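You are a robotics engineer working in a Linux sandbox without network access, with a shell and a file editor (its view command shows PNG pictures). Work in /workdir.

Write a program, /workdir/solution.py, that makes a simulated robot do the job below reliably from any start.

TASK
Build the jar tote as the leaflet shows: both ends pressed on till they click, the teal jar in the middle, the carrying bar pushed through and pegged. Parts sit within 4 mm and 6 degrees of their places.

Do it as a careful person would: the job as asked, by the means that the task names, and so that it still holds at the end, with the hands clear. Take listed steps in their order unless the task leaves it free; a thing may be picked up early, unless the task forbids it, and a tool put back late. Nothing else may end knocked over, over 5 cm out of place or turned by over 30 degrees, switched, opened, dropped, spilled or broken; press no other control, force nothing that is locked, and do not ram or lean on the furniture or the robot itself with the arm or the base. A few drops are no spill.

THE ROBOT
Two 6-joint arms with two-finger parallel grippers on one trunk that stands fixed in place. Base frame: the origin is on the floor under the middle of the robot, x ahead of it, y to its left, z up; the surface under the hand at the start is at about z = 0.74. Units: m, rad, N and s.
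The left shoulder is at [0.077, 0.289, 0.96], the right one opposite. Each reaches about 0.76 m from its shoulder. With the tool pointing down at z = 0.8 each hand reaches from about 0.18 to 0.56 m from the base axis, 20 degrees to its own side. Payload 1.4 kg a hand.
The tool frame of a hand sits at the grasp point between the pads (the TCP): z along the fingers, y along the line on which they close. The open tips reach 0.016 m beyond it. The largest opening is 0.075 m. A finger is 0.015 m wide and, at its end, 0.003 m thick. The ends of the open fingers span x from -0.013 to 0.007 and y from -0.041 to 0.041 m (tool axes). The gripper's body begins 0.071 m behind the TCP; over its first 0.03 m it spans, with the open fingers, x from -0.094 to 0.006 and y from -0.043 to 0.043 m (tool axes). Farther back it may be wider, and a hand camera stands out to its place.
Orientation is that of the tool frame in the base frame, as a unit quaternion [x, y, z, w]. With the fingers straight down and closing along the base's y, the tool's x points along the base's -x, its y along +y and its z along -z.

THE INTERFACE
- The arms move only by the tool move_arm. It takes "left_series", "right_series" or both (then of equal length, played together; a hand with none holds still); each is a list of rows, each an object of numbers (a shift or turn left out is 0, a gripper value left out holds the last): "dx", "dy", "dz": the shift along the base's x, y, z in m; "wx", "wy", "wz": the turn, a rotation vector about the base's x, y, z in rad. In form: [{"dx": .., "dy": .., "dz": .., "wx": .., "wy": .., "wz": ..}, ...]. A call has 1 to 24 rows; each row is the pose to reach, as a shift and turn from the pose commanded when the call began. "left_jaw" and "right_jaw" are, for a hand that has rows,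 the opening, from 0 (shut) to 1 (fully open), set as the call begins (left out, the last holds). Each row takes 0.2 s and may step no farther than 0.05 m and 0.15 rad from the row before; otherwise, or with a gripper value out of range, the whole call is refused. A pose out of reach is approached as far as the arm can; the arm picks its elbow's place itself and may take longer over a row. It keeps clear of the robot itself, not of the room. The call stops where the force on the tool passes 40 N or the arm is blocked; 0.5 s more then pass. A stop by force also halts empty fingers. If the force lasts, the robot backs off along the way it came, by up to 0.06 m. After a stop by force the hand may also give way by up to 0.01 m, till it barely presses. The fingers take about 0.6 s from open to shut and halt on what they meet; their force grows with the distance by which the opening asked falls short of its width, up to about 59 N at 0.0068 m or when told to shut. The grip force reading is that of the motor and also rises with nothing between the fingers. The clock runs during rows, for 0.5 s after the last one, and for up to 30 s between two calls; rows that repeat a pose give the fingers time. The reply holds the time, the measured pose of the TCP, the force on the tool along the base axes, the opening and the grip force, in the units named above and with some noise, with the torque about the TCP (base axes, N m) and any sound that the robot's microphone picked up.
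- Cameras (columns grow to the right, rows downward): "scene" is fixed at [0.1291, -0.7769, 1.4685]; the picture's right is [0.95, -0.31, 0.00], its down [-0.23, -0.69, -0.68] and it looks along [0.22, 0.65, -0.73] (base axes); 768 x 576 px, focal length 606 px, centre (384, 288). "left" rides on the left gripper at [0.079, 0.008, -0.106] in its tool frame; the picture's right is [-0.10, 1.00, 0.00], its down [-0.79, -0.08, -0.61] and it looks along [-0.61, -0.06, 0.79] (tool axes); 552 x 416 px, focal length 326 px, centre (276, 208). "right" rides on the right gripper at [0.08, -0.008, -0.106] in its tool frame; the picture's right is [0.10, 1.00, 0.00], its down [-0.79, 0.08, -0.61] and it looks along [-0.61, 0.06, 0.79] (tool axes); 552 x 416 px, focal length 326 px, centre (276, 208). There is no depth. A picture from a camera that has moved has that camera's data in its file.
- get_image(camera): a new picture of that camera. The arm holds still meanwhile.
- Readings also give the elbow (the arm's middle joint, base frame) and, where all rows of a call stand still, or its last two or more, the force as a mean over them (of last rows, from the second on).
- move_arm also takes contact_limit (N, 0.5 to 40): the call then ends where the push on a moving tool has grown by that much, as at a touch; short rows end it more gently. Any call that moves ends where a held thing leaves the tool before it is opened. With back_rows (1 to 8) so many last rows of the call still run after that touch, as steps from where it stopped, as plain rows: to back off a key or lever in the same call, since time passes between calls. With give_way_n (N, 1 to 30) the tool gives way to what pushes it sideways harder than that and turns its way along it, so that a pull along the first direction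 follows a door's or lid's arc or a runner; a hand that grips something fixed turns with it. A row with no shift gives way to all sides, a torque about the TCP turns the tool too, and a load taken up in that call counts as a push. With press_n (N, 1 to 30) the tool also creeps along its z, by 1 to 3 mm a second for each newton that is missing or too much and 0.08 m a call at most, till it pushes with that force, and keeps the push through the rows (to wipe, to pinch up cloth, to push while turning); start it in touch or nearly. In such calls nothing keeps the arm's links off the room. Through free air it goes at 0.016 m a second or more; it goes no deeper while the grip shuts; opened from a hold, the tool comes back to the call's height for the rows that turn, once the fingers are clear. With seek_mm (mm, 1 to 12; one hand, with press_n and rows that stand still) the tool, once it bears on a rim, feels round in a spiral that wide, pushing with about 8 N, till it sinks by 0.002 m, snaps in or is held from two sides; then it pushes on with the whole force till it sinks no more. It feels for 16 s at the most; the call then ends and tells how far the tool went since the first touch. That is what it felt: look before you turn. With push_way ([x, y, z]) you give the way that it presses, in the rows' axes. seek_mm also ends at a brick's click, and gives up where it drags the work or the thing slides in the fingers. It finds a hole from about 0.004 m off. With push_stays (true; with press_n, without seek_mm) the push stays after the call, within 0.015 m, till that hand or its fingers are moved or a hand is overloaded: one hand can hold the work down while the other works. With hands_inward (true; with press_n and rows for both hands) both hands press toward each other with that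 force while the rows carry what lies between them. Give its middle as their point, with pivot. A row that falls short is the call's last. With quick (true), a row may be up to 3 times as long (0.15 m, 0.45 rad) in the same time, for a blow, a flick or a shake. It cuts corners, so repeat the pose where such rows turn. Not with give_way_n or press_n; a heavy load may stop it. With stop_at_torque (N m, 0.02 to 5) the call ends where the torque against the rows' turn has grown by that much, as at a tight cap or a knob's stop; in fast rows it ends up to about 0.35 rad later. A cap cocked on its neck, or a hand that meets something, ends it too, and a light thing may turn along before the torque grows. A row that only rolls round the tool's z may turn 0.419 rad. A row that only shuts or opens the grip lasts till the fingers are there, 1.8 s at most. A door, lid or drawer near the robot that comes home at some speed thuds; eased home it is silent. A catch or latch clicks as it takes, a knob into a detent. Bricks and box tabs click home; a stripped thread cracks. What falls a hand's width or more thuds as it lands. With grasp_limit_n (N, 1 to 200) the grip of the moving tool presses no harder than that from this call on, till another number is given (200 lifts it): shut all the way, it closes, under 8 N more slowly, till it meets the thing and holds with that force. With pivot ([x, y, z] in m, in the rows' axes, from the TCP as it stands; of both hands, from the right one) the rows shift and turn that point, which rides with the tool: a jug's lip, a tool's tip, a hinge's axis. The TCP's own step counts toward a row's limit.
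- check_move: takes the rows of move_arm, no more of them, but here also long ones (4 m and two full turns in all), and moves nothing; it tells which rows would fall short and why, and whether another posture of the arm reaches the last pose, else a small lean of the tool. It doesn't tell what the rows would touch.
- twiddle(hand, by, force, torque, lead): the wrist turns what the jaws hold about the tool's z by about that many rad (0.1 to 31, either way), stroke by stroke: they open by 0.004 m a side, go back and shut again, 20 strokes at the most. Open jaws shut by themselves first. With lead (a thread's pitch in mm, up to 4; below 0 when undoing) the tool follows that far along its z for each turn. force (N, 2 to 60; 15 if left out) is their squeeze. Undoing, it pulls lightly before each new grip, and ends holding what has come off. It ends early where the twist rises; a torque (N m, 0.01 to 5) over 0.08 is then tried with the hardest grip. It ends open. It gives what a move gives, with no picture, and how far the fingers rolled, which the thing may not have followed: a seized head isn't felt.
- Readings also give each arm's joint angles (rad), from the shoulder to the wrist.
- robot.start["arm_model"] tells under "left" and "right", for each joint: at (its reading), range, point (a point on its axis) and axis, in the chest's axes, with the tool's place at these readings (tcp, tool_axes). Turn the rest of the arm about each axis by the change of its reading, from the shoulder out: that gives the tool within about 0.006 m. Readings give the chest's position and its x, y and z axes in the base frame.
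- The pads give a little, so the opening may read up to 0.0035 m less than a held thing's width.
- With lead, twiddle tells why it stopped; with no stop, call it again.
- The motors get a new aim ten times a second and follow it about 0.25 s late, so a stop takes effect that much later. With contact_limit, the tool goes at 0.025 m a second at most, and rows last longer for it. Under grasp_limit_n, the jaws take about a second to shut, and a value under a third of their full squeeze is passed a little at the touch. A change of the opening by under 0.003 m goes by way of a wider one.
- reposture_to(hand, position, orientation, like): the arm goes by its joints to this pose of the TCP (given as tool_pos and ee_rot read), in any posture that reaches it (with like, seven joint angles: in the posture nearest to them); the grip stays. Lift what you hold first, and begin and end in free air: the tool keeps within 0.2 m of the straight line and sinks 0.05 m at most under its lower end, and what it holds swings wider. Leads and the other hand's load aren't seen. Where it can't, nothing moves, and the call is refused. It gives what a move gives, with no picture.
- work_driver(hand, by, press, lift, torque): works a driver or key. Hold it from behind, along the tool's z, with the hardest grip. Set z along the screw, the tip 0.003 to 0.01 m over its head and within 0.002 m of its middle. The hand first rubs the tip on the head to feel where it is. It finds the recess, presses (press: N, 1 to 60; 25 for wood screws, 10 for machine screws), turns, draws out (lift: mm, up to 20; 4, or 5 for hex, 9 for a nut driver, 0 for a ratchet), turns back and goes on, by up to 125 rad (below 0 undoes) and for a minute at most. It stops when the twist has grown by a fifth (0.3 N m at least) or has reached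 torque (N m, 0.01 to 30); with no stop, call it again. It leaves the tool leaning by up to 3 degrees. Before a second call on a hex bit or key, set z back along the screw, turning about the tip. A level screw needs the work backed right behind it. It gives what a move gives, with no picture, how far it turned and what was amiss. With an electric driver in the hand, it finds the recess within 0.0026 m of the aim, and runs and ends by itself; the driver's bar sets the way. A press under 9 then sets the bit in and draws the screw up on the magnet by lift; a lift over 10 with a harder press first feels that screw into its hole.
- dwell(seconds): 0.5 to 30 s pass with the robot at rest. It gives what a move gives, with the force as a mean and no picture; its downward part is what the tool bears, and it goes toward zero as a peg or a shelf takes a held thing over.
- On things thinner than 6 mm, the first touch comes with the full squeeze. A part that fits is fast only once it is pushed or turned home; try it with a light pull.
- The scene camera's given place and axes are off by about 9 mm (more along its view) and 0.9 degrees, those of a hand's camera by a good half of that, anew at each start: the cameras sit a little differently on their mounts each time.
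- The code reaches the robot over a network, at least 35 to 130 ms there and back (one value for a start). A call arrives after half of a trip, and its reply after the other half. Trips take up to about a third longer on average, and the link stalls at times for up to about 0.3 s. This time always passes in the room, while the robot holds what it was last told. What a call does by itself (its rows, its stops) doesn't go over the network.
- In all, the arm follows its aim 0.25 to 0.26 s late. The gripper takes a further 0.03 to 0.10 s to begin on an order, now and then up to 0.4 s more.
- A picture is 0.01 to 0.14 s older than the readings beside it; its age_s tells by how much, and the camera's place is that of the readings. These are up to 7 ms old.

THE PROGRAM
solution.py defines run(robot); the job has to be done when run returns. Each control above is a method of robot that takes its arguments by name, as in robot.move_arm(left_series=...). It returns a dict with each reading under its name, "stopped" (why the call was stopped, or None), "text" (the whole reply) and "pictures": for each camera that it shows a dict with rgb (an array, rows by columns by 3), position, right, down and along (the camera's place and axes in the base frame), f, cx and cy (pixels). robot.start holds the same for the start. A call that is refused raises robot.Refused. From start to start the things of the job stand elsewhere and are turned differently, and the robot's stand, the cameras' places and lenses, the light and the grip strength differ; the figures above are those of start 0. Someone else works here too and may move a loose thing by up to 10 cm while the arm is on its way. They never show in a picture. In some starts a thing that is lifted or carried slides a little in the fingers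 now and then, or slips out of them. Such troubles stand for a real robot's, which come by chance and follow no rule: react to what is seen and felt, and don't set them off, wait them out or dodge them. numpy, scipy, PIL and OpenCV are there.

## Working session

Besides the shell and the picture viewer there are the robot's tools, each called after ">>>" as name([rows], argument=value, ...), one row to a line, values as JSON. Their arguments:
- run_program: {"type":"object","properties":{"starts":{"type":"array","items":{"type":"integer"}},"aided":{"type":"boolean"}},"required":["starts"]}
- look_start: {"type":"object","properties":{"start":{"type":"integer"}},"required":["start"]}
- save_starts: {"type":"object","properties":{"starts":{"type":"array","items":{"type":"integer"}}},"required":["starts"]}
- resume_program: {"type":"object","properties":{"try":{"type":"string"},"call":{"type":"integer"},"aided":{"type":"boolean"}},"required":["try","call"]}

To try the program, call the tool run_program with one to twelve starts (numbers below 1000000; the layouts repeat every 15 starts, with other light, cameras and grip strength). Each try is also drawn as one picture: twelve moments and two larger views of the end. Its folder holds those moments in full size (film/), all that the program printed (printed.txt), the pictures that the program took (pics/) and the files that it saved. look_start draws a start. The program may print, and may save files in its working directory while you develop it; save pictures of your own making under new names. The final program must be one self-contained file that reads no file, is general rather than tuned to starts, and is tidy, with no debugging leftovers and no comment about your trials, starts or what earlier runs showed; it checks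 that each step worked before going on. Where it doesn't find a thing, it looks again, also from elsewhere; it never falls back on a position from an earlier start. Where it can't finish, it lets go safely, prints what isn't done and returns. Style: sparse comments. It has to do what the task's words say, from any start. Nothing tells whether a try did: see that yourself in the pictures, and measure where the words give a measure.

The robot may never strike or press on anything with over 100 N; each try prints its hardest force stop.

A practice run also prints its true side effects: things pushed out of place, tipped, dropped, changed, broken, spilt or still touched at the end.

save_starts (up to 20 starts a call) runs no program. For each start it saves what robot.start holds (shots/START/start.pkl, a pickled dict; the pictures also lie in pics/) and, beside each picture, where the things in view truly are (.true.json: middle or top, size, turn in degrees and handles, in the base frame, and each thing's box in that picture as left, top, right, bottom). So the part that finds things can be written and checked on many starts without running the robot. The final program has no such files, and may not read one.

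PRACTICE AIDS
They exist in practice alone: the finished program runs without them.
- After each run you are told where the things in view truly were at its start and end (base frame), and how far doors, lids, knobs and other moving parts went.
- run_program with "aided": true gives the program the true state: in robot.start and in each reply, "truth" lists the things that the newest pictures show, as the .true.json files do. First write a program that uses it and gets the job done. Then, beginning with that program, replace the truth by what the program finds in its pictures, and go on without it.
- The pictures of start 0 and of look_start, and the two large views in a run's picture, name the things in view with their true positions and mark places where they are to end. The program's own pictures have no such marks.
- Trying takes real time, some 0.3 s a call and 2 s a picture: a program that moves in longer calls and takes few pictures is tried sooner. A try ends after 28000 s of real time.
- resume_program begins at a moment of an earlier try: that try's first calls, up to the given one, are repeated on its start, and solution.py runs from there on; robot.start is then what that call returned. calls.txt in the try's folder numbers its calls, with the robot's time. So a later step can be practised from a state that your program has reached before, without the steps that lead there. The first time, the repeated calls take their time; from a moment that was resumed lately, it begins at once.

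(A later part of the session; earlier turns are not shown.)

```bash
cd /workdir; cat src/f_world.py
```

```text
# ---------------------------------------------------------------- the room: looking and moving in it

STOCK = {"floor": 1, "stand": 1, "end": 2, "slat": 4, "bar": 1, "block": 1, "teal jar": 1, "jar": 2, "peg": 2}
FAR = 0.04
PLATFORM = Shape().box(-200, 160, -460, 460, 0, 132, BLACK).done(0.1)
POLE = Shape().lathe([(42, 0), (42, 900)], BLACK, -40, 0, 12).done(0.3)
LEAFLET = Shape().loft([[(0, y, 0), (200, y, 275), (300, y, 0)] for y in (-330, 330)], WHITE).done(0.1)
WALL = Shape().box(-500, 1000, 0, 300, 0, 900, WHITE).done(0.3)
CLEAR_SIGHT = unit((-0.32, 0, 1))


def trace(*a):
    pass


def sound(found):
    return found.count >= 10 and found.support > 0.5 and found.support + found.colour > 1.0


class World:
    def __init__(self, robot):
        self.robot, self.belief, self.rng = robot, Belief(), np.random.default_rng(1)
        self.arms = [Arm(robot, hand, self.belief) for hand in HANDS]
        self.scene = Camera("scene", robot.start["pictures"]["scene"])
        self.belief.join(self.scene, doubt((7, 7, 12), 0.8))
        self.things = []
        self.wall, self.leaflet = 0.44, (0.6, -0.07)
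        self.green = np.zeros(GRID.shape[:2], bool)

    def other(self, arm):
        return self.arms[arm is self.arms[0]]

    def add(self, kind, place, sigma):
        thing = Thing(kind, SHAPES[kind], place)
        self.belief.join(thing, sigma)
        self.things.append(thing)
        return thing

    def forget(self, thing):
        self.things.remove(thing)
        self.belief.leave(thing)

    def lose(self, thing):
        """A thing is not where it was. One that carries others is kept, but may be anywhere near."""
        if self.riders(thing):
            self.belief.loosen(thing.slot, doubt((40, 40, 0.15), (0.05, 0.05, 12)), keep=0)
            thing.hits = 0
            for each in [thing] + self.riders(thing):
                each.misses = 0
        else:
            self.forget(thing)

    def seat(self, thing, site):
        """A seat holds a part more exactly than pictures show it, except in the ways that it leaves free."""
        usual = doubt(1.5, 1.5)
        share = site.snug ** 2 / (site.snug ** 2 + usual ** 2)
        middle = pose(thing.shape.middle)
        thing.site, thing.place = site, stepped(site.goal @ middle, share * site.offset(thing)) @ inv(middle)
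        self.belief.loosen(thing.slot, usual * np.sqrt(share), keep=0)

    def all(self, kind):
        return [thing for thing in self.things if thing.kind == kind]

    def riders(self, thing, apart=()):
        """The parts that sit in a thing, and those that sit in them."""
        direct = [part for part in self.things if part.parent is thing and part not in apart]
        return direct + [rider for part in direct for rider in self.riders(part, apart)]

    def robot_parts(self, camera, eye):
        """The solids and balls of the robot as a camera at the pose eye has them."""
        solids, balls, back = [], [], inv(eye)
        for arm in self.arms:
            own = arm is camera.parent
            tool = inv(camera.place) if own else back @ arm.pose()
            solids += [(fingers(round(arm.opening / MM)), tool, MM), (PALM, tool, 2 * MM)]
            if not own:
                balls.append(arm.balls(arm.joints()[None], arm.opening)[0, :ARM_BALLS + 9])
        balls = np.concatenate(balls)
        return solids, np.c_[carry(back, balls[:, :3]), balls[:, 3]]

    def stage(self, thing, eye, parts, apart=()):
        """A thing with its riders as a camera at the pose eye has it: its shape, its pose and what may hide it."""
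        back, members = inv(eye), [thing] + self.riders(thing, apart)
        whole = Cluster([(each.shape, inv(thing.pose()) @ each.pose()) for each in members]) if members[1:] else thing.shape
        solids = parts[0] + [(other.shape, back @ other.pose(), 0.7 * MM) for other in self.things if other not in members]
        centres = np.array([carry(T, shape.middle) for shape, T, _ in solids + [(whole, back @ thing.pose(), 0)]])
        radii = np.array([shape.radius for shape, _, _ in solids] + [whole.radius + 0.02])
        cones = np.arcsin(np.minimum(radii / norm(centres), 1)) + np.pi * (radii > norm(centres))
        angles = np.arccos(np.clip(unit(centres) @ unit(centres[-1]), -1, 1))
        near = (angles < cones + cones[-1]) & (norm(centres) - radii < norm(centres[-1]) + radii[-1])
        return whole, back @ thing.pose(), ([solid for solid, keep in zip(solids, near) if keep], parts[1])

    def picture(self, camera):
        picture = self.robot.get_image(camera=camera.name)["pictures"][camera.name]
        if camera.parent is not None:
            camera.parent.note(camera_pose(picture) @ inv(camera.given))
        view = View(picture, camera.table)
        view.covered = view.silhouette(*self.robot_parts(camera, camera.pose()))
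        return view

    def slack(self, thing):
        """How far a thing may have gone unnoticed, along its parent's axes; one column a way."""
        if thing.parent is None:
            ways = doubt((8, 8, 0), (0, 0, 6))
        elif thing.parent in self.arms:
            ways = doubt((5, 0.3, 5), (0.5, 6, 0.5))
        elif thing.kind == "end":
            return np.array([[0.0855, 0, 0, 0, 1, 0]]).T * 3 * DEG
        elif thing.site is not None and thing.site.name == "bar":
            ways = doubt(0.5, 0.2)
        else:
            ways = doubt(3, 3)
        lengthwise = {"slat": 0.015, "bar": 0.025}.get(thing.kind, 0) * (1 if thing.site is None else 0.25)
        return np.c_[np.diag(ways), np.r_[lengthwise * thing.place[:3, 0], 0, 0, 0]]

    def vagueness(self, thing, camera, point=None):
        """How unsure it is, across the line of sight, where a camera has a point that goes with a thing."""
        X = carry(inv(camera.pose()), thing.middle() if point is None else point)
        across = skew(unit(X)) @ np.c_[np.eye(3), -skew(X)]
        return np.sqrt(np.trace(across @ self.belief.spread(thing, camera) @ across.T))

    def sight(self, view, camera, thing, focus):
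        """Looks for one thing where it is expected. None if it is out of sight, else whether it is there."""
        eye = camera.pose()
        shape, expected, blockers = self.stage(thing, eye, self.robot_parts(camera, eye), focus)
        spread = self.belief.spread(thing, camera)
        if self.vagueness(thing, camera) > 0.008:
            if STOCK[thing.kind] > 1 and self.vagueness(self.all("floor")[0], camera, thing.middle()) > 0.008:
                return None
            found = max((view.find(shape, expected, spread, blockers, self.rng) for _ in range(3)),
                        key=lambda found: found.support * (found.count > 20))
            if found.support < 0.7 or found.count < 0.4 * view.whole(shape, found.pose):
                return None if found.count < 0.6 * view.whole(shape, found.pose) else False
        else:
            found = view.find(shape, expected, spread, blockers, self.rng)
        if found.count < 14:
            return None
        plain = found.count > min(100, 0.3 * view.whole(shape, found.pose))
        if plain and (thing in focus or found.support < 0.7):
            for scale in (1,) if sound(found) else (1, 1, 2, 3) if thing.parent in self.arms else (1, 1, 1):
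                slack = scale * adjoint(inv(eye)) @ thing.sway() @ self.slack(thing)
                wide = view.find(shape, expected, spread + slack @ slack.T, blockers, self.rng)
                gain = (wide.support - found.support) * min(wide.count, found.count)
                if sound(wide) and wide.support > 0.68 and gain > max(7, 0.06 * found.count) and wide.count > 0.6 * found.count:
                    trace('   wide', thing.kind, '%.2f %d -> %.2f %d' % (found.support, found.count, wide.support, wide.count), gap(found.pose, wide.pose))
                    self.belief.loosen(thing.slot, scale * self.slack(thing))
                    found = wide
                    break
        thing.score = found[3:]
        if not sound(found):
            return False if plain else None
        self.belief.loosen(thing.slot, self.slack(thing)[:, :6] / 120)
        self.accept(thing, camera, found)
        return True

    def accept(self, thing, camera, found):
        """Learns from a sighting, allowing for the shape itself being a little unsure."""
        frame = adjoint(found.pose @ pose(thing.shape.middle))
        sigma = 0.12 * MM * np.r_[np.ones(3), np.ones(3) / thing.shape.radius]
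        share = np.linalg.inv(np.eye(6) + found.information @ (frame * sigma ** 2) @ frame.T)
        self.belief.learn(thing, camera, found.pose, share @ found.information, share @ found.pull)

    def check(self, view, camera, things, focus=()):
        """Corrects the belief by a picture, the things that show most first; returns those that it confirms."""
        eye, seen, sizes = camera.pose(), [], {}
        parts = self.robot_parts(camera, eye)
        for thing in things:
            riding = thing.parent in self.things and thing not in focus
            if not riding and view.frames(carry(inv(eye) @ thing.pose(), thing.shape.probes)).sum() + len(self.riders(thing)) > 0:
                sizes[thing] = len(view.outline(*self.stage(thing, eye, parts, focus), 8).points)
        for thing in sorted(filter(sizes.get, sizes), key=sizes.get, reverse=True):
            there = self.sight(view, camera, thing, focus)
            if there:
                thing.hits, thing.misses = thing.hits + 1, 0
                seen.append(thing)
            elif there is not None:
                thing.misses += 1
        return seen

    def look(self, camera, *focus):
        near = [thing for thing in self.things if any(
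            norm(thing.middle() - other.middle()) < 0.1 + thing.shape.radius for other in focus)]
        return self.check(self.picture(camera), camera, near, focus)

    def see_fingers(self, arm, view):
        """The fingers in their own camera's picture tell how it sits on the hand."""
        shape = fingers(round(arm.opening / MM))
        spread = self.belief.spread(arm, arm.camera)
        found = view.find(shape, inv(arm.camera.place), spread, ([], np.zeros((0, 4))), self.rng)
        if found.support > 0.6:
            self.belief.learn(arm, arm.camera, found.pose, found.information / 2, found.pull / 2)

    def aimed(self, arm, eyes, targets, rolls):
        """Tool poses that put a hand's camera at the eyes, with the targets clear of the fingers."""
        sight = unit(targets - eyes)
        side = unit(np.cross(EZ, sight))
        side = side * np.cos(rolls)[:, None] + np.cross(sight, side) * np.sin(rolls)[:, None]
        T = np.tile(np.eye(4), (len(eyes), 1, 1))
        T[:, :3, :3] = np.dstack([np.cross(side, sight), side, sight]) @ np.array([np.cross(EY, CLEAR_SIGHT), EY, CLEAR_SIGHT])
        T[:, :3, 3] = eyes - T[:, :3, :3] @ arm.camera.place[:3, 3]
        return T

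    def bare(self, points):
        """Whether points lie over the part of the table that has been seen to be free of strange things."""
        columns, rows = np.moveaxis(np.round((points - GRID[0, 0]) / 0.01).astype(int)[..., :2], -1, 0)
        inner = cv2.erode(cv2.dilate(self.green.astype(np.uint8), np.ones((3, 3))), np.ones((7, 7)), borderValue=0)
        return inner[np.clip(rows, 0, len(inner) - 1), np.clip(columns, 0, inner.shape[1] - 1)] > 0

    def spare(self, points, radius, skip, moved=None):
        """The distance from each ball to the things and the furniture."""
        solids = [(thing.shape, (moved or {}).get(thing, thing.pose())) for thing in self.things if thing not in skip]
        solids += [(PLATFORM, pose(TABLE * EZ)), (POLE, pose(TABLE * EZ)), (WALL, pose((0, self.wall, TABLE))),
                   (LEAFLET, pose((*self.leaflet, TABLE)))]
        room = np.full(len(points), FAR)
        for shape, T in solids:
            near = np.nonzero(points[:, 2] - radius < carry(T, shape.corners)[:, 2].max() + FAR)[0]
            local = carry(inv(T), points[near])
            box = norm(np.maximum(np.maximum(shape.low - local, local - shape.high), 0))
            close = box - radius[near] < room[near]
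            if close.any():
                near, box = near[close], box[close]
                apart = shape.apart(local[close])
                room[near] = np.minimum(room[near], np.where(box > 0, np.maximum(apart, box), apart) - radius[near])
        return room

    def clearance(self, arm, q, opening, skip=(), load=None, lofty=False, moved=None):
        """The least distance from an arm and its load to all else, for each row of joint angles."""
        balls = arm.balls(q, opening)
        balls[:, :ARM_BALLS, 3] += 0.008
        hand, upper = balls[:, ARM_BALLS:ARM_BALLS + 28, None], balls[:, None, :4]
        limits = [2 * (norm(hand[..., :3] - upper[..., :3]) - hand[..., 3] - upper[..., 3] - 0.004).min((1, 2))]
        limits += [norm((q - posture) * LEVERS) - 0.02 for posture in arm.shunned]
        if load is not None:
            tools = arm.tool(q) @ load.place
            probes = load.shape.probes @ tools[:, :3, :3].transpose(0, 2, 1) + tools[:, None, :3, 3]
            limits.append((norm(probes[:, :, None] - balls[:, None, :12, :3]) - balls[:, None, :12, 3]).min((1, 2)) + 0.01)
            balls = np.concatenate([balls, np.dstack([probes, np.zeros(probes.shape[:2])])], 1)
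        points, radius = balls[..., :3].reshape(-1, 3), balls[..., 3].ravel()
        height = points[:, 2] - radius - TABLE
        room = np.minimum(0.28 * height if lofty else height + 0.003, self.spare(points, radius, [arm.held, *skip], moved))
        other = self.other(arm)
        theirs = other.balls((moved or {}).get(other, other.joints())[None], other.opening)[0]
        for group in np.split(theirs, [6, 12, ARM_BALLS + 5]):
            centre = group[:, :3].mean(0)
            near = np.nonzero(norm(points - centre) - radius < (norm(group[:, :3] - centre) + group[:, 3]).max() + FAR)[0]
            apart = (cdist(points[near], group[:, :3]) - group[:, 3]).min(1)
            room[near] = np.minimum(room[near], apart - radius[near] - 0.012)
        return np.min([room.reshape(len(q), -1).min(1)] + limits, 0)

    def stations(self, arm, ends):
        """Joint angles to travel by: raised and drawn-back copies of the ends, and poses all over the table."""
        base, poses = arm.chain.points[0], []
        for T in arm.tool(ends):
            inward = unit((base - T[:3, 3]) * (1, 1, 0))
            poses += [shifted(T, up * EZ + back * inward) for up in (0.04, 0.08, 0.13, 0.2) for back in (0, 0.04, 0.1)]
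            poses += [shifted(T, -back * T[:3, 2]) for back in (0.04, 0.1)]
            poses += [stepped(T, self.rng.normal(size=6) * doubt(40, 12) + np.r_[0.07 * EZ, 0, 0, 0]) for _ in range(12)]
        for _ in range(90):
            turn, out, high, lean, spin = self.rng.uniform((-1.3, 0.2, 0.93, 0, -2), (1.3, 0.45, 1.15, 1.1, 2))
            R = rot(EZ * turn) @ rot(-EY * lean) @ rot(EZ * spin) @ arm.chain.home[:3, :3]
            poses.append(pose((base[0] + out * np.cos(turn), base[1] + out * np.sin(turn), high), R))
        q = arm.solve(np.array(poses))
        q = np.r_[q, ends[0] + np.array([[1, 0, 0, 0, 0, 0], [0, 0, 0, 0, 0, 1], [1, 0, 0, 0, 0, 1]]) * (ends[1] - ends[0])]
        return q[arm.room(q) > 0.04]

    def route(self, arm, goal, opening):
        """Joint angles to pass on the way to the goal; the margin asked for grows away from both ends."""
        ends = np.array([arm.joints(), goal])

        def spare(q):
            return self.clearance(arm, q, opening, load=arm.held, lofty=True)

        def clear(q, margin):
            allowed = (least + 5 * margin * cdist(q * LEVERS, ends * LEVERS)).min(1)
            return spare(q) >= np.minimum(margin, allowed)

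        def passable(a, b, margin):
            count = int(norm((b - a) * LEVERS) / 0.012) + 2
            return clear(np.linspace(a, b, count + 1)[1:-1], margin).all()

        least = np.minimum(spare(ends), 0.02) - 0.0025
        if passable(*ends, 0.025):
            return ends
        for margin in (0.025, 0.016, 0.016, 0.009, 0.009):
            nodes = self.stations(arm, ends)
            nodes = np.r_[ends, nodes[clear(nodes, margin)]]
            cost, known = cdist(nodes * LEVERS, nodes * LEVERS) + 0.06, set()
            for _ in range(120):
                before = dijkstra(cost, indices=1, return_predecessors=True)[1]
                if before[0] < 0:
                    break
                way = [0]
                while way[-1] != 1:
                    way.append(before[way[-1]])
                for a, b in zip(way, way[1:]):
                    if (a, b) not in known and not passable(nodes[a], nodes[b], margin):
                        cost[a, b] = cost[b, a] = 0
                        break
                    known.add((a, b))
                else:
                    return nodes[way]
        return None

    def go(self, arm, goal, jaw=None):
        """Takes an arm through free air to the joint angles; the other one makes way if it must."""
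        if arm.room(goal) < 0:
            raise Trouble(f"out of the {arm.hand} arm's reach")
        opening = arm.opening if jaw is None else jaw
        way = self.route(arm, goal, opening)
        if way is None and abs(self.other(arm).joints() - self.other(arm).rest).max() > 0.1:
            self.park(self.other(arm))
            way = self.route(arm, goal, opening)
        if way is None:
            raise Trouble(f"no way for the {arm.hand} arm")
        legs = [arm.line(a, b, last=0.008) for a, b in zip(way[:-2], way[1:-1])] + [arm.line(*way[-2:])]
        arm.drive(np.concatenate(legs), jaw=jaw)

    def park(self, arm):
        if abs(arm.joints() - arm.rest).max() > 0.1:
            if self.route(arm, arm.rest, arm.opening) is None:
                raise Trouble(f"the {arm.hand} arm is hemmed in")
            self.go(arm, arm.rest)
```

```bash
cd /workdir; cat src/g_find.py
```

```text
# ---------------------------------------------------------------- finding the things

ROUND = ("jar", "teal jar", "peg")
HOLDERS = {"end": "stand", "peg": "block"}
# How each kind may lie on the table; the first way is the upright one.
RESTS = {kind: [np.eye(4)] for kind in SHAPES}
RESTS["end"].append(pose((-0.085, 0, 0.008), rot(EY * np.pi / 2)))
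RESTS["slat"].append(pose((0, 0.014, 0.006), rot(EX * np.pi / 2)))
RESTS["bar"] = [pose(0.008 * EZ), pose(0.008 * EZ, rot(EX * np.pi / 2))]
RESTS["jar"].append(pose((-0.03, 0, 0.025), rot(EY * np.pi / 2)))
RESTS["teal jar"] = RESTS["jar"]
RESTS["peg"].append(pose((-0.026, 0, 0.007), rot(EY * np.pi / 2)))
WORK_AREA = np.array([(0.17, -0.62), (0.7, 0.52)])
# Shoulder, elbow and wrist for looking at the near, middle and far part of the table.
GAZES = np.array([(-0.11, 0.3, -0.14), (-0.12, 0.14, -0.22), (0.02, -0.04, -0.34)])


def overlap(a, b, depth=0.002):
    if norm(a.middle() - b.middle()) > a.shape.radius + b.shape.radius:
        return False
    if {a.kind, b.kind} == {"peg", "block"} and abs(a.pose()[2, 3] - b.pose()[2, 3]) > 0.004:
        return False
    return any((second.shape.distance(carry(inv(second.pose()) @ first.pose(), first.shape.dots[:200])) < -depth).any()
               or norm(first.middle() - second.middle()) < 0.008 for first, second in ((a, b), (b, a)))


def leeway(kind, place, askew):
    """How far from a guess a thing may lie, one column a way."""
    ways = np.diag(doubt((35, 35, 20), 14) if askew else doubt((35, 35, 0.15), (0.05, 0.05, 14)))
    if kind in ROUND:
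        ways[3:] -= np.outer(place[:3, 2], place[:3, 2]) @ ways[3:]
    return ways


def lowest(shape, T):
    return carry(T, shape.corners)[:, 2].min()


class Scout:
    """Finds the things that the world lacks, and how far the free table reaches."""

    def __init__(self, world):
        self.world = world

    def lacking(self):
        return [kind for kind, count in STOCK.items() if len(self.world.all(kind)) < count]

    def seeds(self, view, eye, known):
        """The pixels over the work area that show none of the known things."""
        u = np.dstack(np.meshgrid(*(np.arange(0, n, 4) for n in view.size))).reshape(-1, 2)
        rays = view.rays(u) @ eye[:3, :3].T
        spots = eye[:2, 3] + rays[:, :2] * (TABLE + 0.02 - eye[2, 3]) / np.minimum(rays[:, 2:], -1e-3)
        area = ((spots > WORK_AREA[0]) & (spots < WORK_AREA[1])).all(1).reshape(view.size[::-1] // 4)
        known = view.silhouette([(thing.shape, inv(eye) @ thing.pose(), 0) for thing in known])
        return cv2.resize(area.astype(np.uint8), tuple(view.size)) * (1 - view.covered) * (1 - known)

    def guesses(self, view, eye, kind, effort):
        """Where a thing may be: upright; with some effort also lying; with more also leaning on other things."""
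        world, shape = self.world, SHAPES[kind]
        rests = RESTS[kind][:1 + effort]
        if effort > 1 and kind in GRASPS:
            tilts = [pose(R=rot(world.rng.normal(size=3) * (0.15, 0.25, 0))) @ rest for rest in rests + 2 * rests[-1:]]
            rests = rests + [shifted(T, (world.rng.uniform(0, 0.025) - lowest(shape, T)) * EZ) for T in tilts]
        bare = self.seeds(view, eye, world.things)
        anywhere = self.seeds(view, eye, world.all(kind)) if effort > 1 else bare
        return [place for i, rest in enumerate(rests) for place in
                view.guesses(shape, rest, eye, anywhere if i > 2 else bare, world.rng)[:STOCK.get(kind, 1) + 3]]

    def candidates(self, view, camera, kind, effort):
        """Sightings of new things of a kind: each with its place, its leeway and the share of it that is in sight."""
        world, shape, eye = self.world, SHAPES[kind], camera.pose()
        parts, found, sway = world.robot_parts(camera, eye), [], world.belief.spread(None, camera)
        places = [(holder.pose() @ pose(seat), 0.3) for holder in world.all(HOLDERS.get(kind)) for seat in SEATS[kind]]
        for place, sunk in places + [(place, 0) for place in self.guesses(view, eye, kind, effort)]:
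            trial, askew = Thing(kind, shape, place), effort and kind in GRASPS and not sunk
            if self.taken(trial, world.all(kind) if askew else world.things):
                continue
            blockers, fits = world.stage(trial, eye, parts)[2], []
            for ways in [leeway(kind, place, False) * (0.05 if sunk else 1)] + [leeway(kind, place, True)] * askew:
                own = adjoint(inv(eye)) @ trial.sway() @ ways
                start = fits[0].pose if fits and fits[0].support > 0.7 else inv(eye) @ place
                fits.append(view.find(shape, start, own @ own.T + sway, blockers, world.rng, within=3 + 3 * len(fits)))
            fit = fits[-1] if fits[-1].support > fits[0].support - 0.03 else fits[0]
            if lowest(shape, eye @ fit.pose) > TABLE - 0.015 or not askew:
                found.append((fit, place, leeway(kind, place, askew), sunk + fit.count / view.whole(shape, fit.pose)))
        return sorted(found, key=lambda each: -each[0].support - 0.3 * each[0].colour - 0.1 * each[3])

    def taken(self, trial, things):
        return any(thing.shape.radius > 0.6 * trial.shape.radius and overlap(trial, thing) for thing in things)

    def discover(self, view, camera, kind, effort, ease):
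        world = self.world
        for sighting, place, ways, share in self.candidates(view, camera, kind, effort):
            whole = sighting.support > 0.78 - ease and share > 0.75 - 2 * ease and sighting.count >= 15
            part = sighting.support > 0.92 - ease and share > 0.55 and sighting.count > 50
            trial = Thing(kind, SHAPES[kind], camera.pose() @ sighting.pose)
            if (not (whole or part) or sighting.colour < 0.35 or len(world.all(kind)) == STOCK.get(kind)
                    or self.taken(trial, world.things)):
                continue
            for smaller in [thing for thing in world.things if overlap(trial, thing) and thing.parent is None]:
                world.forget(smaller)
            thing = world.add(kind, place, ways)
            world.accept(thing, camera, sighting)
            trace('found', kind, thing.middle(), thing.pose()[2, :3], '%.2f %.2f %d %.2f' % (*sighting[3:], share))
            if kind == "full stand":
                return self.unpack(thing)

    def unpack(self, stand):
        stand.kind, stand.shape = "stand", SHAPES["stand"]
        for seat in SEATS["end"]:
            end = self.world.add("end", pose(seat), doubt((1, 3, 0.3), (0.1, 1, 0.5)))
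            end.parent = stand
            self.world.belief.attach(end, None)

    def scan(self, camera, effort=0):
        world, ease = self.world, 0.04 * min(max(effort - 1, 0), 1)
        view = world.picture(camera)
        world.check(view, camera, world.things, world.all("slat") + world.all("bar"))
        for thing in [thing for thing in world.things if thing.parent is None and thing.misses > min(thing.hits, 2)]:
            world.lose(thing)
        if not world.all("floor"):
            self.discover(view, camera, "floor", 0, ease)
        if not world.all("floor") or world.vagueness(world.all("floor")[0], camera) > 0.008:
            return view
        if not world.all("stand") and not world.all("end"):
            self.discover(view, camera, "full stand", 0, ease + 0.08)
        for kind in self.lacking():
            if effort or kind not in ("stand", "end"):
                self.discover(view, camera, kind, effort, ease)
        if camera.parent is not None:
            X = carry(inv(camera.pose()), GRID)
            world.green |= view.frames(X) & (view.sample(view.paint_map(GREEN, 4), view.project(X) / 2) > 0.6)
        return view

    def bounds(self):
        """Puts the wall where the table's green ends on the left, and the leaflet where it ends ahead."""
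        world, x, y = self.world, GRID[0, :, 0], GRID[:, 0, 1]
        for thing in world.things:
            world.green |= thing.shape.distance(carry(inv(thing.pose()), GRID.reshape(-1, 3))).reshape(len(y), -1) < 0.03
        world.wall = np.median(np.where(world.green, y[:, None], 0).max(0)[(x > 0.25) & (x < 0.5)]) + 0.01
        reach = np.where(world.green, x, 0).max(1)
        bands = np.lib.stride_tricks.sliding_window_view(reach[y < 0.3], 40)
        first = np.sort(bands, 1)[:, -12:].mean(1).argmin()
        world.leaflet = np.percentile(bands[first], 60) + 0.005, y[first + 20]

    def viewpoints(self, first, stray):
        """Takes the free hands' cameras over the table, and yields one at each stop."""
        world = self.world
        for arm in (first, world.other(first)):
            turns = (0.6, -0.25) if arm.hand == "right" else (-0.7, 0.0)
            for turn, gazes in zip(turns, (GAZES[[1, 2, 0]], GAZES) if arm.held is None else ()):
                world.park(world.other(arm))
                for gaze in gazes:
                    aside = world.rng.uniform(-stray, stray, 6) * (0.25, 0.05, 0, 0, 0.15, 0.5)
                    world.go(arm, np.r_[turn, gaze, 0, 0] + aside, jaw=0.02)
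                    yield arm.camera
                if turn > 0.5:
                    yield world.scene

    def survey(self):
        for camera in self.viewpoints(self.world.arms[1], 0):
            self.scan(camera)
        self.bounds()

    def search(self, first, rounds):
        """Looks from ever new places till each thing is known and has been seen a second time."""
        for again in range(rounds):
            for camera in self.viewpoints(first, 1):
                self.scan(camera, 1 + again)
                if not self.lacking() and all(thing.hits for thing in self.world.things):
                    return
```

```bash
cd /workdir; cat src/h_grasp.py
```

```text
# ---------------------------------------------------------------- grasps, and the places where parts go

# The tool's pose in the thing's frame once it is held and as the fingers close, which may tip it.
Grasp = namedtuple("Grasp", "hold take width opening tip cost")
PAD = np.array([-1, 0, 8]) * MM
BACK, ABOVE = 0.025, 0.035


def pinch(point, across, along, lean, width, gap=8, cost=0.0, tip=0):
    along = rot(across * lean * DEG) @ along
    hold = pose(np.multiply(point, MM), np.c_[np.cross(across, along), across, along]) @ pose(-PAD)
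    take = turned(hold, EX * tip * DEG, np.array([0, 0, 0.018]))
    take = take @ pose(-0.013 * abs(np.sin(tip * DEG)) * EZ)
    opening = min(width + 2 * gap + 14 * abs(np.sin(tip * DEG)), 74)
    return Grasp(hold, take, width * MM, opening * MM, tip, cost + (lean / 60) ** 2 + abs(tip) / 15)


def blind(x, lean):
    """Whether the hand's camera sees neither shoulder of a slat held like this."""
    return x > np.interp(lean, (-40, -10, 10, 30), (-10, -45, -45, -90))


def make_grasps():
    leans = range(-130, 131, 10)
    grasps = {"end": [pinch((0, 0, 163), EX, -EZ, lean, 16, cost=0.3) for lean in leans]
              + [pinch((0, 0, 146), EY, -EZ, lean, 44) for lean in leans],
              "slat": [pinch((x, 0, 14), EY, -EZ, lean, 12, cost=(x / 80) ** 2 + blind(x, lean), tip=tip)
                       for x in range(-90, 91, 15) for lean in range(-40, 41, 10) for tip in (0, -15, 15, -25, 25, -35, 35)]
              + [pinch((x, -4, 14), EZ, EY, lean, 28, cost=1 + (x / 60) ** 2) for x in range(-90, 91, 30)
                 for lean in (-30, 0, 30)],
              "bar": [pinch((x, 0, 2), EY, -EZ, lean, 16) for x in range(-120, 121, 15) for lean in range(-45, 46, 15)]
              + [pinch((x, -3, 0), EZ, EY, lean, 16, cost=1) for x in range(-120, 121, 30) for lean in (-30, 0, 30)],
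              "jar": [pinch((0, 0, 56), EY, -EZ, lean, 42.4) for lean in leans]
              + [pinch((0, 0, 30), EY, -EZ, lean, 50, cost=1) for lean in leans],
              "peg": [pinch((0, 0, 45), EY, -EZ, lean, 14) for lean in leans]}
    for kind, choice in grasps.items():
        bodies = [(grasp, hand_balls(round(grasp.width / MM))[:-FINGER_BALLS]) for grasp in choice]
        grasps[kind] = [grasp for grasp, balls in bodies
                        if (SHAPES[kind].distance(carry(grasp.hold, balls[:, :3])) > balls[:, 3] + 0.003).all()]
    grasps["teal jar"] = grasps["jar"]
    return grasps


GRASPS = make_grasps()
# The turns that leave a thing as it was.
ALIKE = {kind: np.array([flat(0, 0, 0, yaw * DEG) for yaw in range(0, 360, 15)]) for kind in ROUND}
ALIKE["end"] = ALIKE["jar"][::12]
for name in ("slat", "bar"):
    ALIKE[name] = np.array([turned(np.eye(4), np.pi * axis, SHAPES[name].middle) for axis in (0 * EX, EX, EY, EZ)])


def straightening(kind, T):
    """Of the turns that leave a thing as it was, the one that best undoes the turn of the pose T."""
    return ALIKE[kind][np.einsum("ab,nba->n", T[:3, :3], ALIKE[kind][:, :3, :3]).argmax()]


class Site:
    """Where a part goes in its base, and how it gets there against the way.

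    It arrives at hover, is lined up at ready till its key points are within play, and goes in by stages.
    It must be held within a span of its length. Snug tells how closely its seat, the goal in the floor, fixes it.
    """

    def __init__(self, name, kind, base, place, keys, play, hover, ready, stages, snug, way=EZ, span=(-150, 150)):
        self.name, self.kind, self.base, self.place, self.goal, self.way = name, kind, base, place, place, way
        self.keys, self.play, self.span = np.array(keys) * MM, play * MM, np.array(span) * MM
        self.ready, self.stages, self.snug = ready, stages, snug
        self.hover = self.backed(hover * MM)

    def pose(self):
        return self.base.pose() @ self.place

    def backed(self, by):
        return shifted(self.ready, by * self.way)

    def miss(self, thing, step):
        """How far each key point of a thing is from where a step has it, along the site's axes."""
        return carry(inv(self.pose()) @ thing.pose(), self.keys) - carry(step, self.keys)

    def offset(self, thing):
        """The shift of a seated part's middle from its goal, and its turn."""
        middle = pose(thing.shape.middle)
        offset = gap(self.goal @ middle, thing.place @ straightening(self.kind, inv(self.goal) @ thing.place) @ middle)
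        return offset * (1, 1, 1, 1, 1, self.kind not in ROUND)

    def holds(self, thing, within=3.5 * MM):
        offset = self.offset(thing)
        return norm(offset[:3]) < within and norm(offset[3:]) < 5 * DEG


def at(x=0.0, y=0.0, z=0.0):
    return pose(np.array([x, y, z]) * MM)


def end_site(floor, side):
    return Site("end", "end", floor, at(115 * side, 0, 12), [(0, -20, 0), (0, 20, 0)], 1, 23, at(z=15), [[at(z=6)]],
                doubt(0.1, 0.05))


def slat_site(floor, side, level):
    """One tenon dips in, the shoulder is drawn against that end, and then the other tenon follows.

    Both come in over the ends' sloping flanks, which lead them into the slots.
    """
    mouth = 58 - 28 * level

    def slant(shift, low, high):
        first, second = (np.array([x, -side * np.interp(z, (-7, -2), (0, 2)), mouth + z]) for x, z in ((107, low), (-107, high)))
        along = unit(first - second)
        across = unit(np.cross(EZ, along))
        return pose(((first + second) / 2 + shift * EX) * MM, np.c_[along, across, np.cross(along, across)])

    stages = [[slant(-3, -2, 14), slant(-3, -9, 9)],
              [slant(3.5, -9, 9), slant(3.5, -9, 2), slant(3, -9, -2), slant(1.5, -13, -13)],
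              [at(z=mouth - 18), at(z=-1)]]
    return Site(("lower slat", "upper slat")[level], "slat", floor, at(0, 43.1 * side, 26 + 28 * level),
                [(107, 0, 0), (-107, 0, 0)], 1.6, 15, slant(-3, 5, 20), stages, doubt((0.8, 0.4, 0.15), (1, 0.05, 0.15)))


def jar_site(floor, side):
    kind = "jar" if side else "teal jar"
    return Site(kind, kind, floor, at(68 * side, 0, 12), [(0, 0, 0)], 2, 68, at(z=11), [[at(z=-1)]],
                doubt((1, 1, 0.15), (0.2, 0.2, 90)))


def circling(first, last, radii, count):
    """Steps from one point to another that wind round the way between them, and end on it."""
    across = np.linalg.svd(np.subtract([last], first))[2][1:]
    turns = 1.1 * np.arange(count)
    rings = np.linspace(*radii, count)[:, None] * np.c_[np.cos(turns), np.sin(turns)] @ across
    return [at(*point) for point in np.linspace(first, last, count) + rings] + [at(*last)]


def bar_site(floor, turn, leg):
    """Through the first end till the bar balances in it, on through the second end, and to the middle if need be.

    The second end rocks back at a touch, and drops over the tip when the circling bar finds its hole.
    """
    place, tip, snug = flat(0, 0, 0.1581, turn), [(147, 0, 0)], doubt((30, 0.6, 0.7), (0.7, 0.15, 0.25))
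    if leg == 0:
        return Site("bar's first end", "bar", floor, place @ at(-115), tip, 0.6, 22, at(-159),
                    [[at(-148)], [at(-85)], [at()]], doubt((30, 0.6, 0.7), (0.7, 9, 9)), -EX, (-80, -20))
    if leg == 1:
        stages = [circling((-34, 0, 0), (-33, 0, 0), (0.5, 2.2), 14), circling((-12, 0, 0), (0, 0, 0), (1.2, 1), 14)]
        return Site("bar", "bar", floor, place, tip, 1, 71, at(-44), stages, snug, -EX, (50, 95))
    return Site("bar", "bar", floor, place, tip, 2, 9, at(-2), [[at()]], snug, -EX, (-70, 70))


def peg_site(bar, side):
    stages = [circling((0, 0, 20), (0, 0, 14), (1, 1), 12), [at(z=0.5)]]
    site = Site("peg", "peg", bar, at(132 * side * np.sign(bar.place[0, 0]), 0, -14), [(0, 0, 0)], 0.8, 19,
                at(z=25), stages, doubt((30, 0.8, 0.5), (2, 2, 90)))
    site.goal = at(132 * side, 0, 143.5)
    return site


def way_out(tools):
    """The way by which open fingers leave a thing: up, unless one of them lies under it."""
    y, z = tools[..., :3, 1], tools[..., :3, 2]
    return unit(EZ - y * y[..., 2:] - z * abs(y[..., 2:]))


def cramped(spare, room, ease=0.0):
    """The cost of having only so much distance to spare, and only so much room in the joints."""
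    costs = 4 * (1 - np.minimum(spare / 0.01, 1)) ** 2 + 2 * (1 - np.minimum(room / 0.25, 1)) ** 2
    return np.where((spare > 0.0015 - ease) & (room > 0.03 - 10 * ease), costs, np.inf)


def strain(world, arm, poses, opening, skip, load=None, beside=None, ease=0.0):
    """The cost of each row of tool poses: small with room to spare, else infinite.

    The other arm is at rest or at the joint angles beside. The load holds points of the part at a row's last pose.
    """
    q = arm.solve(poses)
    room = arm.room(q).min(1)
    able = np.nonzero(room > 0)[0]
    costs, other = np.full(len(poses), np.inf), world.other(arm)
    for some in np.array_split(able, len(able) // 200 + 1):
        if len(some):
            spare = world.clearance(arm, q[some].reshape(-1, 6), opening, skip,
                                    moved={other: other.rest if beside is None else beside})
            spare = spare.reshape(len(some), -1).min(1)
            if load is not None:
                links = arm.balls(q[some, -1], opening)[:, :ARM_BALLS]
                spare = np.minimum(spare, (norm(links[:, :, None, :3] - load) - links[..., 3:]).min((1, 2)) - 0.008)
            costs[some] = cramped(spare, room[some], ease)
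    return costs


def moving(tools, *shifts):
    """Rows of poses: each tool pose under each of the shifts."""
    poses = np.repeat(tools[:, None], len(shifts), 1)
    for column, shift in enumerate(shifts):
        poses[:, column, :3, 3] += shift
    return poses


def strains(world, arm, frames, tools, openings, moves, skip, **options):
    """Costs by tool pose, given in a thing's frame, and by frame; moves gives the shifts for tool poses."""
    costs = np.zeros((len(tools), len(frames)))
    for opening in np.unique(openings):
        some, back = np.unique(tools[openings == opening], axis=0, return_inverse=True)
        poses = (frames @ some[:, None]).reshape(-1, 4, 4)
        found = strain(world, arm, moving(poses, *moves(poses)), opening, skip, **options)
        costs[openings == opening] = found.reshape(len(some), -1)[back.ravel()]
    return costs


def taking(world, arm, thing, T, grasps, **options):
    """The costs of taking a thing from the pose T, or from several, by grasp and by turn that leaves it as it was."""
    def moves(tools):
        return -BACK * tools[:, :3, 2], ABOVE * EZ - BACK * tools[:, :3, 2], 0.045 * EZ, 0

    frames = (T[..., None, :, :] @ ALIKE[thing.kind]).reshape(-1, 4, 4)
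    costs = strains(world, arm, frames, np.array([grasp.take for grasp in grasps]),
                    np.array([grasp.opening for grasp in grasps]), moves, [thing], **options)
    stands = (frames[:, 2, 2] > 0.99) & (thing.parent is None)
    return np.where(np.outer([grasp.tip != 0 for grasp in grasps], ~stands), np.inf, costs)


def leaving(world, arm, site, holds, widths, skip=(), ease=0.0):
    T, last = site.pose(), site.stages[-1][-1]
    third = T[:3, :3] @ gap(last, site.hover)[:3] / 3
    costs = np.maximum(
        strains(world, arm, T @ last @ ALIKE[site.kind], holds, widths + 0.006,
                lambda tools: (ABOVE * way_out(tools), third, 0), skip, ease=ease),
        strains(world, arm, T @ site.hover @ ALIKE[site.kind], holds, widths + 0.006, lambda tools: (-third, 0), skip,
                load=carry(T @ site.hover, SHAPES[site.kind].probes), ease=ease))
    tools = ALIKE[site.kind] @ holds[:, None]
    spots = (tools[..., :3, :3] @ PAD + tools[..., :3, 3])[..., 0]
    if site.kind == "bar":
        costs += 1.5 * (tools[..., 0, 0] < 0.5) + (site.span[1] - spots) / 0.05
    return np.where((spots > site.span[0] - 5 * ease) & (spots < site.span[1] + 5 * ease), costs, np.inf)


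def placing(world, arm, site):
    """The costs of taking the thing in a hand to a site, for each turn that leaves it as it was."""
    return leaving(world, arm, site, inv(arm.held.place)[None], np.array([arm.opening]), [arm.held], 0.002)[0]


def onward(world, arm, thing, sites):
    """The best grasps for a hand that is to bring a thing to one of the sites, and their costs."""
    grasps = [grasp for grasp in GRASPS[thing.kind] if not grasp.tip]
    holds, widths = np.array([grasp.hold for grasp in grasps]), np.array([grasp.width for grasp in grasps])
    puts = np.min([np.full(len(grasps), 12.0)] + [leaving(world, arm, site, holds, widths, [thing]).min(1) for site in sites], 0)
    costs = puts + [grasp.cost * (1 + (put == 12)) for grasp, put in zip(grasps, puts)]
    best = np.argsort(costs)[:12]
    return [grasps[i] for i in best], costs[best]


def stopovers(world, thing, sites):
    """Free places where a thing can rest on the table, and the cost of taking it on from each to one of the sites."""
    rests, rng, count = RESTS[thing.kind][::-1 if thing.kind in HOLDERS else 1], world.rng, 3000
    ways = rng.integers(len(rests), size=count)
    spots = rng.uniform((0.25, -0.35, TABLE + 0.003, -np.pi), (0.58, 0.35, TABLE + 0.003, np.pi), (count, 4))
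    places = np.array([flat(*spot) @ rests[way] for spot, way in zip(spots, ways)])
    points = thing.shape.probes @ places[:, :3, :3].transpose(0, 2, 1) + places[:, None, :3, 3]
    spare = world.spare(points.reshape(-1, 3), np.zeros(points[..., 0].size), [thing]).reshape(count, -1).min(1)
    free = np.nonzero((spare > 0.018) & world.bare(points).all(1))[0][:600 // (3 + len(ALIKE[thing.kind]) // 4)]
    costs = np.full(len(free), 20.0)
    for arm in world.arms if len(free) else ():
        grasps, own = onward(world, arm, thing, sites)
        takes = taking(world, arm, thing, places[free], grasps).reshape(len(grasps), len(free), -1)
        costs = np.minimum(costs, (own[:, None] + takes.min(2)).min(0))
    return places[free], costs + 6 * ways[free] * (thing.kind != "bar") + 3 * abs(spots[free, 1])


def laying(world, arm, thing, hold, width, places):
    """The costs of laying a thing down, by place and by turn that leaves it as it was."""
    frames = (places[:, None] @ ALIKE[thing.kind]).reshape(-1, 4, 4)
    return strains(world, arm, frames, hold[None], np.array([width + 0.016]),
                   lambda tools: (0, ABOVE * EZ, ABOVE * way_out(tools)), [thing]).reshape(len(places), len(ALIKE[thing.kind]))


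def crowding(thing, hold, width, grasps):
    """The costs of a second hand on a held thing, by grasp and turn, as far as the hands themselves are in the way."""
    mine, theirs = hand_balls(round(width / MM) + 16), hand_balls(round(max(grasp.opening for grasp in grasps) / MM))
    tools = inv(hold) @ ALIKE[thing.kind] @ np.array([grasp.hold for grasp in grasps])[:, None]
    centres = theirs[:, :3] @ tools[..., :3, :3].swapaxes(-1, -2) + tools[..., None, :3, 3]
    apart = (cdist(centres.reshape(-1, 3), mine[:, :3]) - mine[:, 3]).min(1).reshape(centres.shape[:3])
    return cramped((apart - theirs[:, 3]).min(2) - 0.012, 1)


def passing(world, giver, thing, hold, width, grasps, own):
    """How best to pass a thing to the other hand: the cost, the giver's joint angles, the grasp and its turn."""
    taker, rng, count = world.other(giver), world.rng, 1200
    pairs = (own[:, None] + crowding(thing, hold, width, grasps)).ravel()
    takes = (ALIKE[thing.kind] @ np.array([grasp.hold for grasp in grasps])[:, None]).reshape(-1, 4, 4)
    some = np.argsort(pairs)[:24]
    frames = np.array([pose(middle, rot(rng.normal(size=3) * 0.6) @ rot(EZ * rng.uniform(-np.pi, np.pi))
                            @ giver.chain.home[:3, :3] @ hold[:3, :3].T) @ pose(-thing.shape.middle)
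                       for middle in rng.uniform((0.3, -0.15, 0.98), (0.47, 0.15, 1.1), (count, 3))])
    tools = frames @ hold
    costs = strain(world, giver, moving(tools, 0, -(BACK + ABOVE) * tools[:, :3, 2]), width + 0.016, [thing])
    promise = costs + (pairs[some] + cramped(1, taker.room(taker.solve(frames[:, None] @ takes[some])))).min(1)
    found = [(np.inf, None, None, None)]
    for i in np.argsort(promise)[:min(np.isfinite(promise).sum(), 30)]:
        q = giver.solve(tools[i])
        if world.clearance(giver, q[None], width, load=Thing(thing.kind, thing.shape, inv(hold)), skip=[thing],
                           moved={taker: taker.rest}, lofty=True) > 0.02:
            total = costs[i] + own[:, None] + taking(world, taker, thing, frames[i], grasps, beside=q,
                                                     load=carry(frames[i], thing.shape.probes))
            best, turn = np.unravel_index(total.argmin(), total.shape)
            found.append((total.min() + 3, q, grasps[best], ALIKE[thing.kind][turn]))
    return min(found, key=lambda each: each[0])
```

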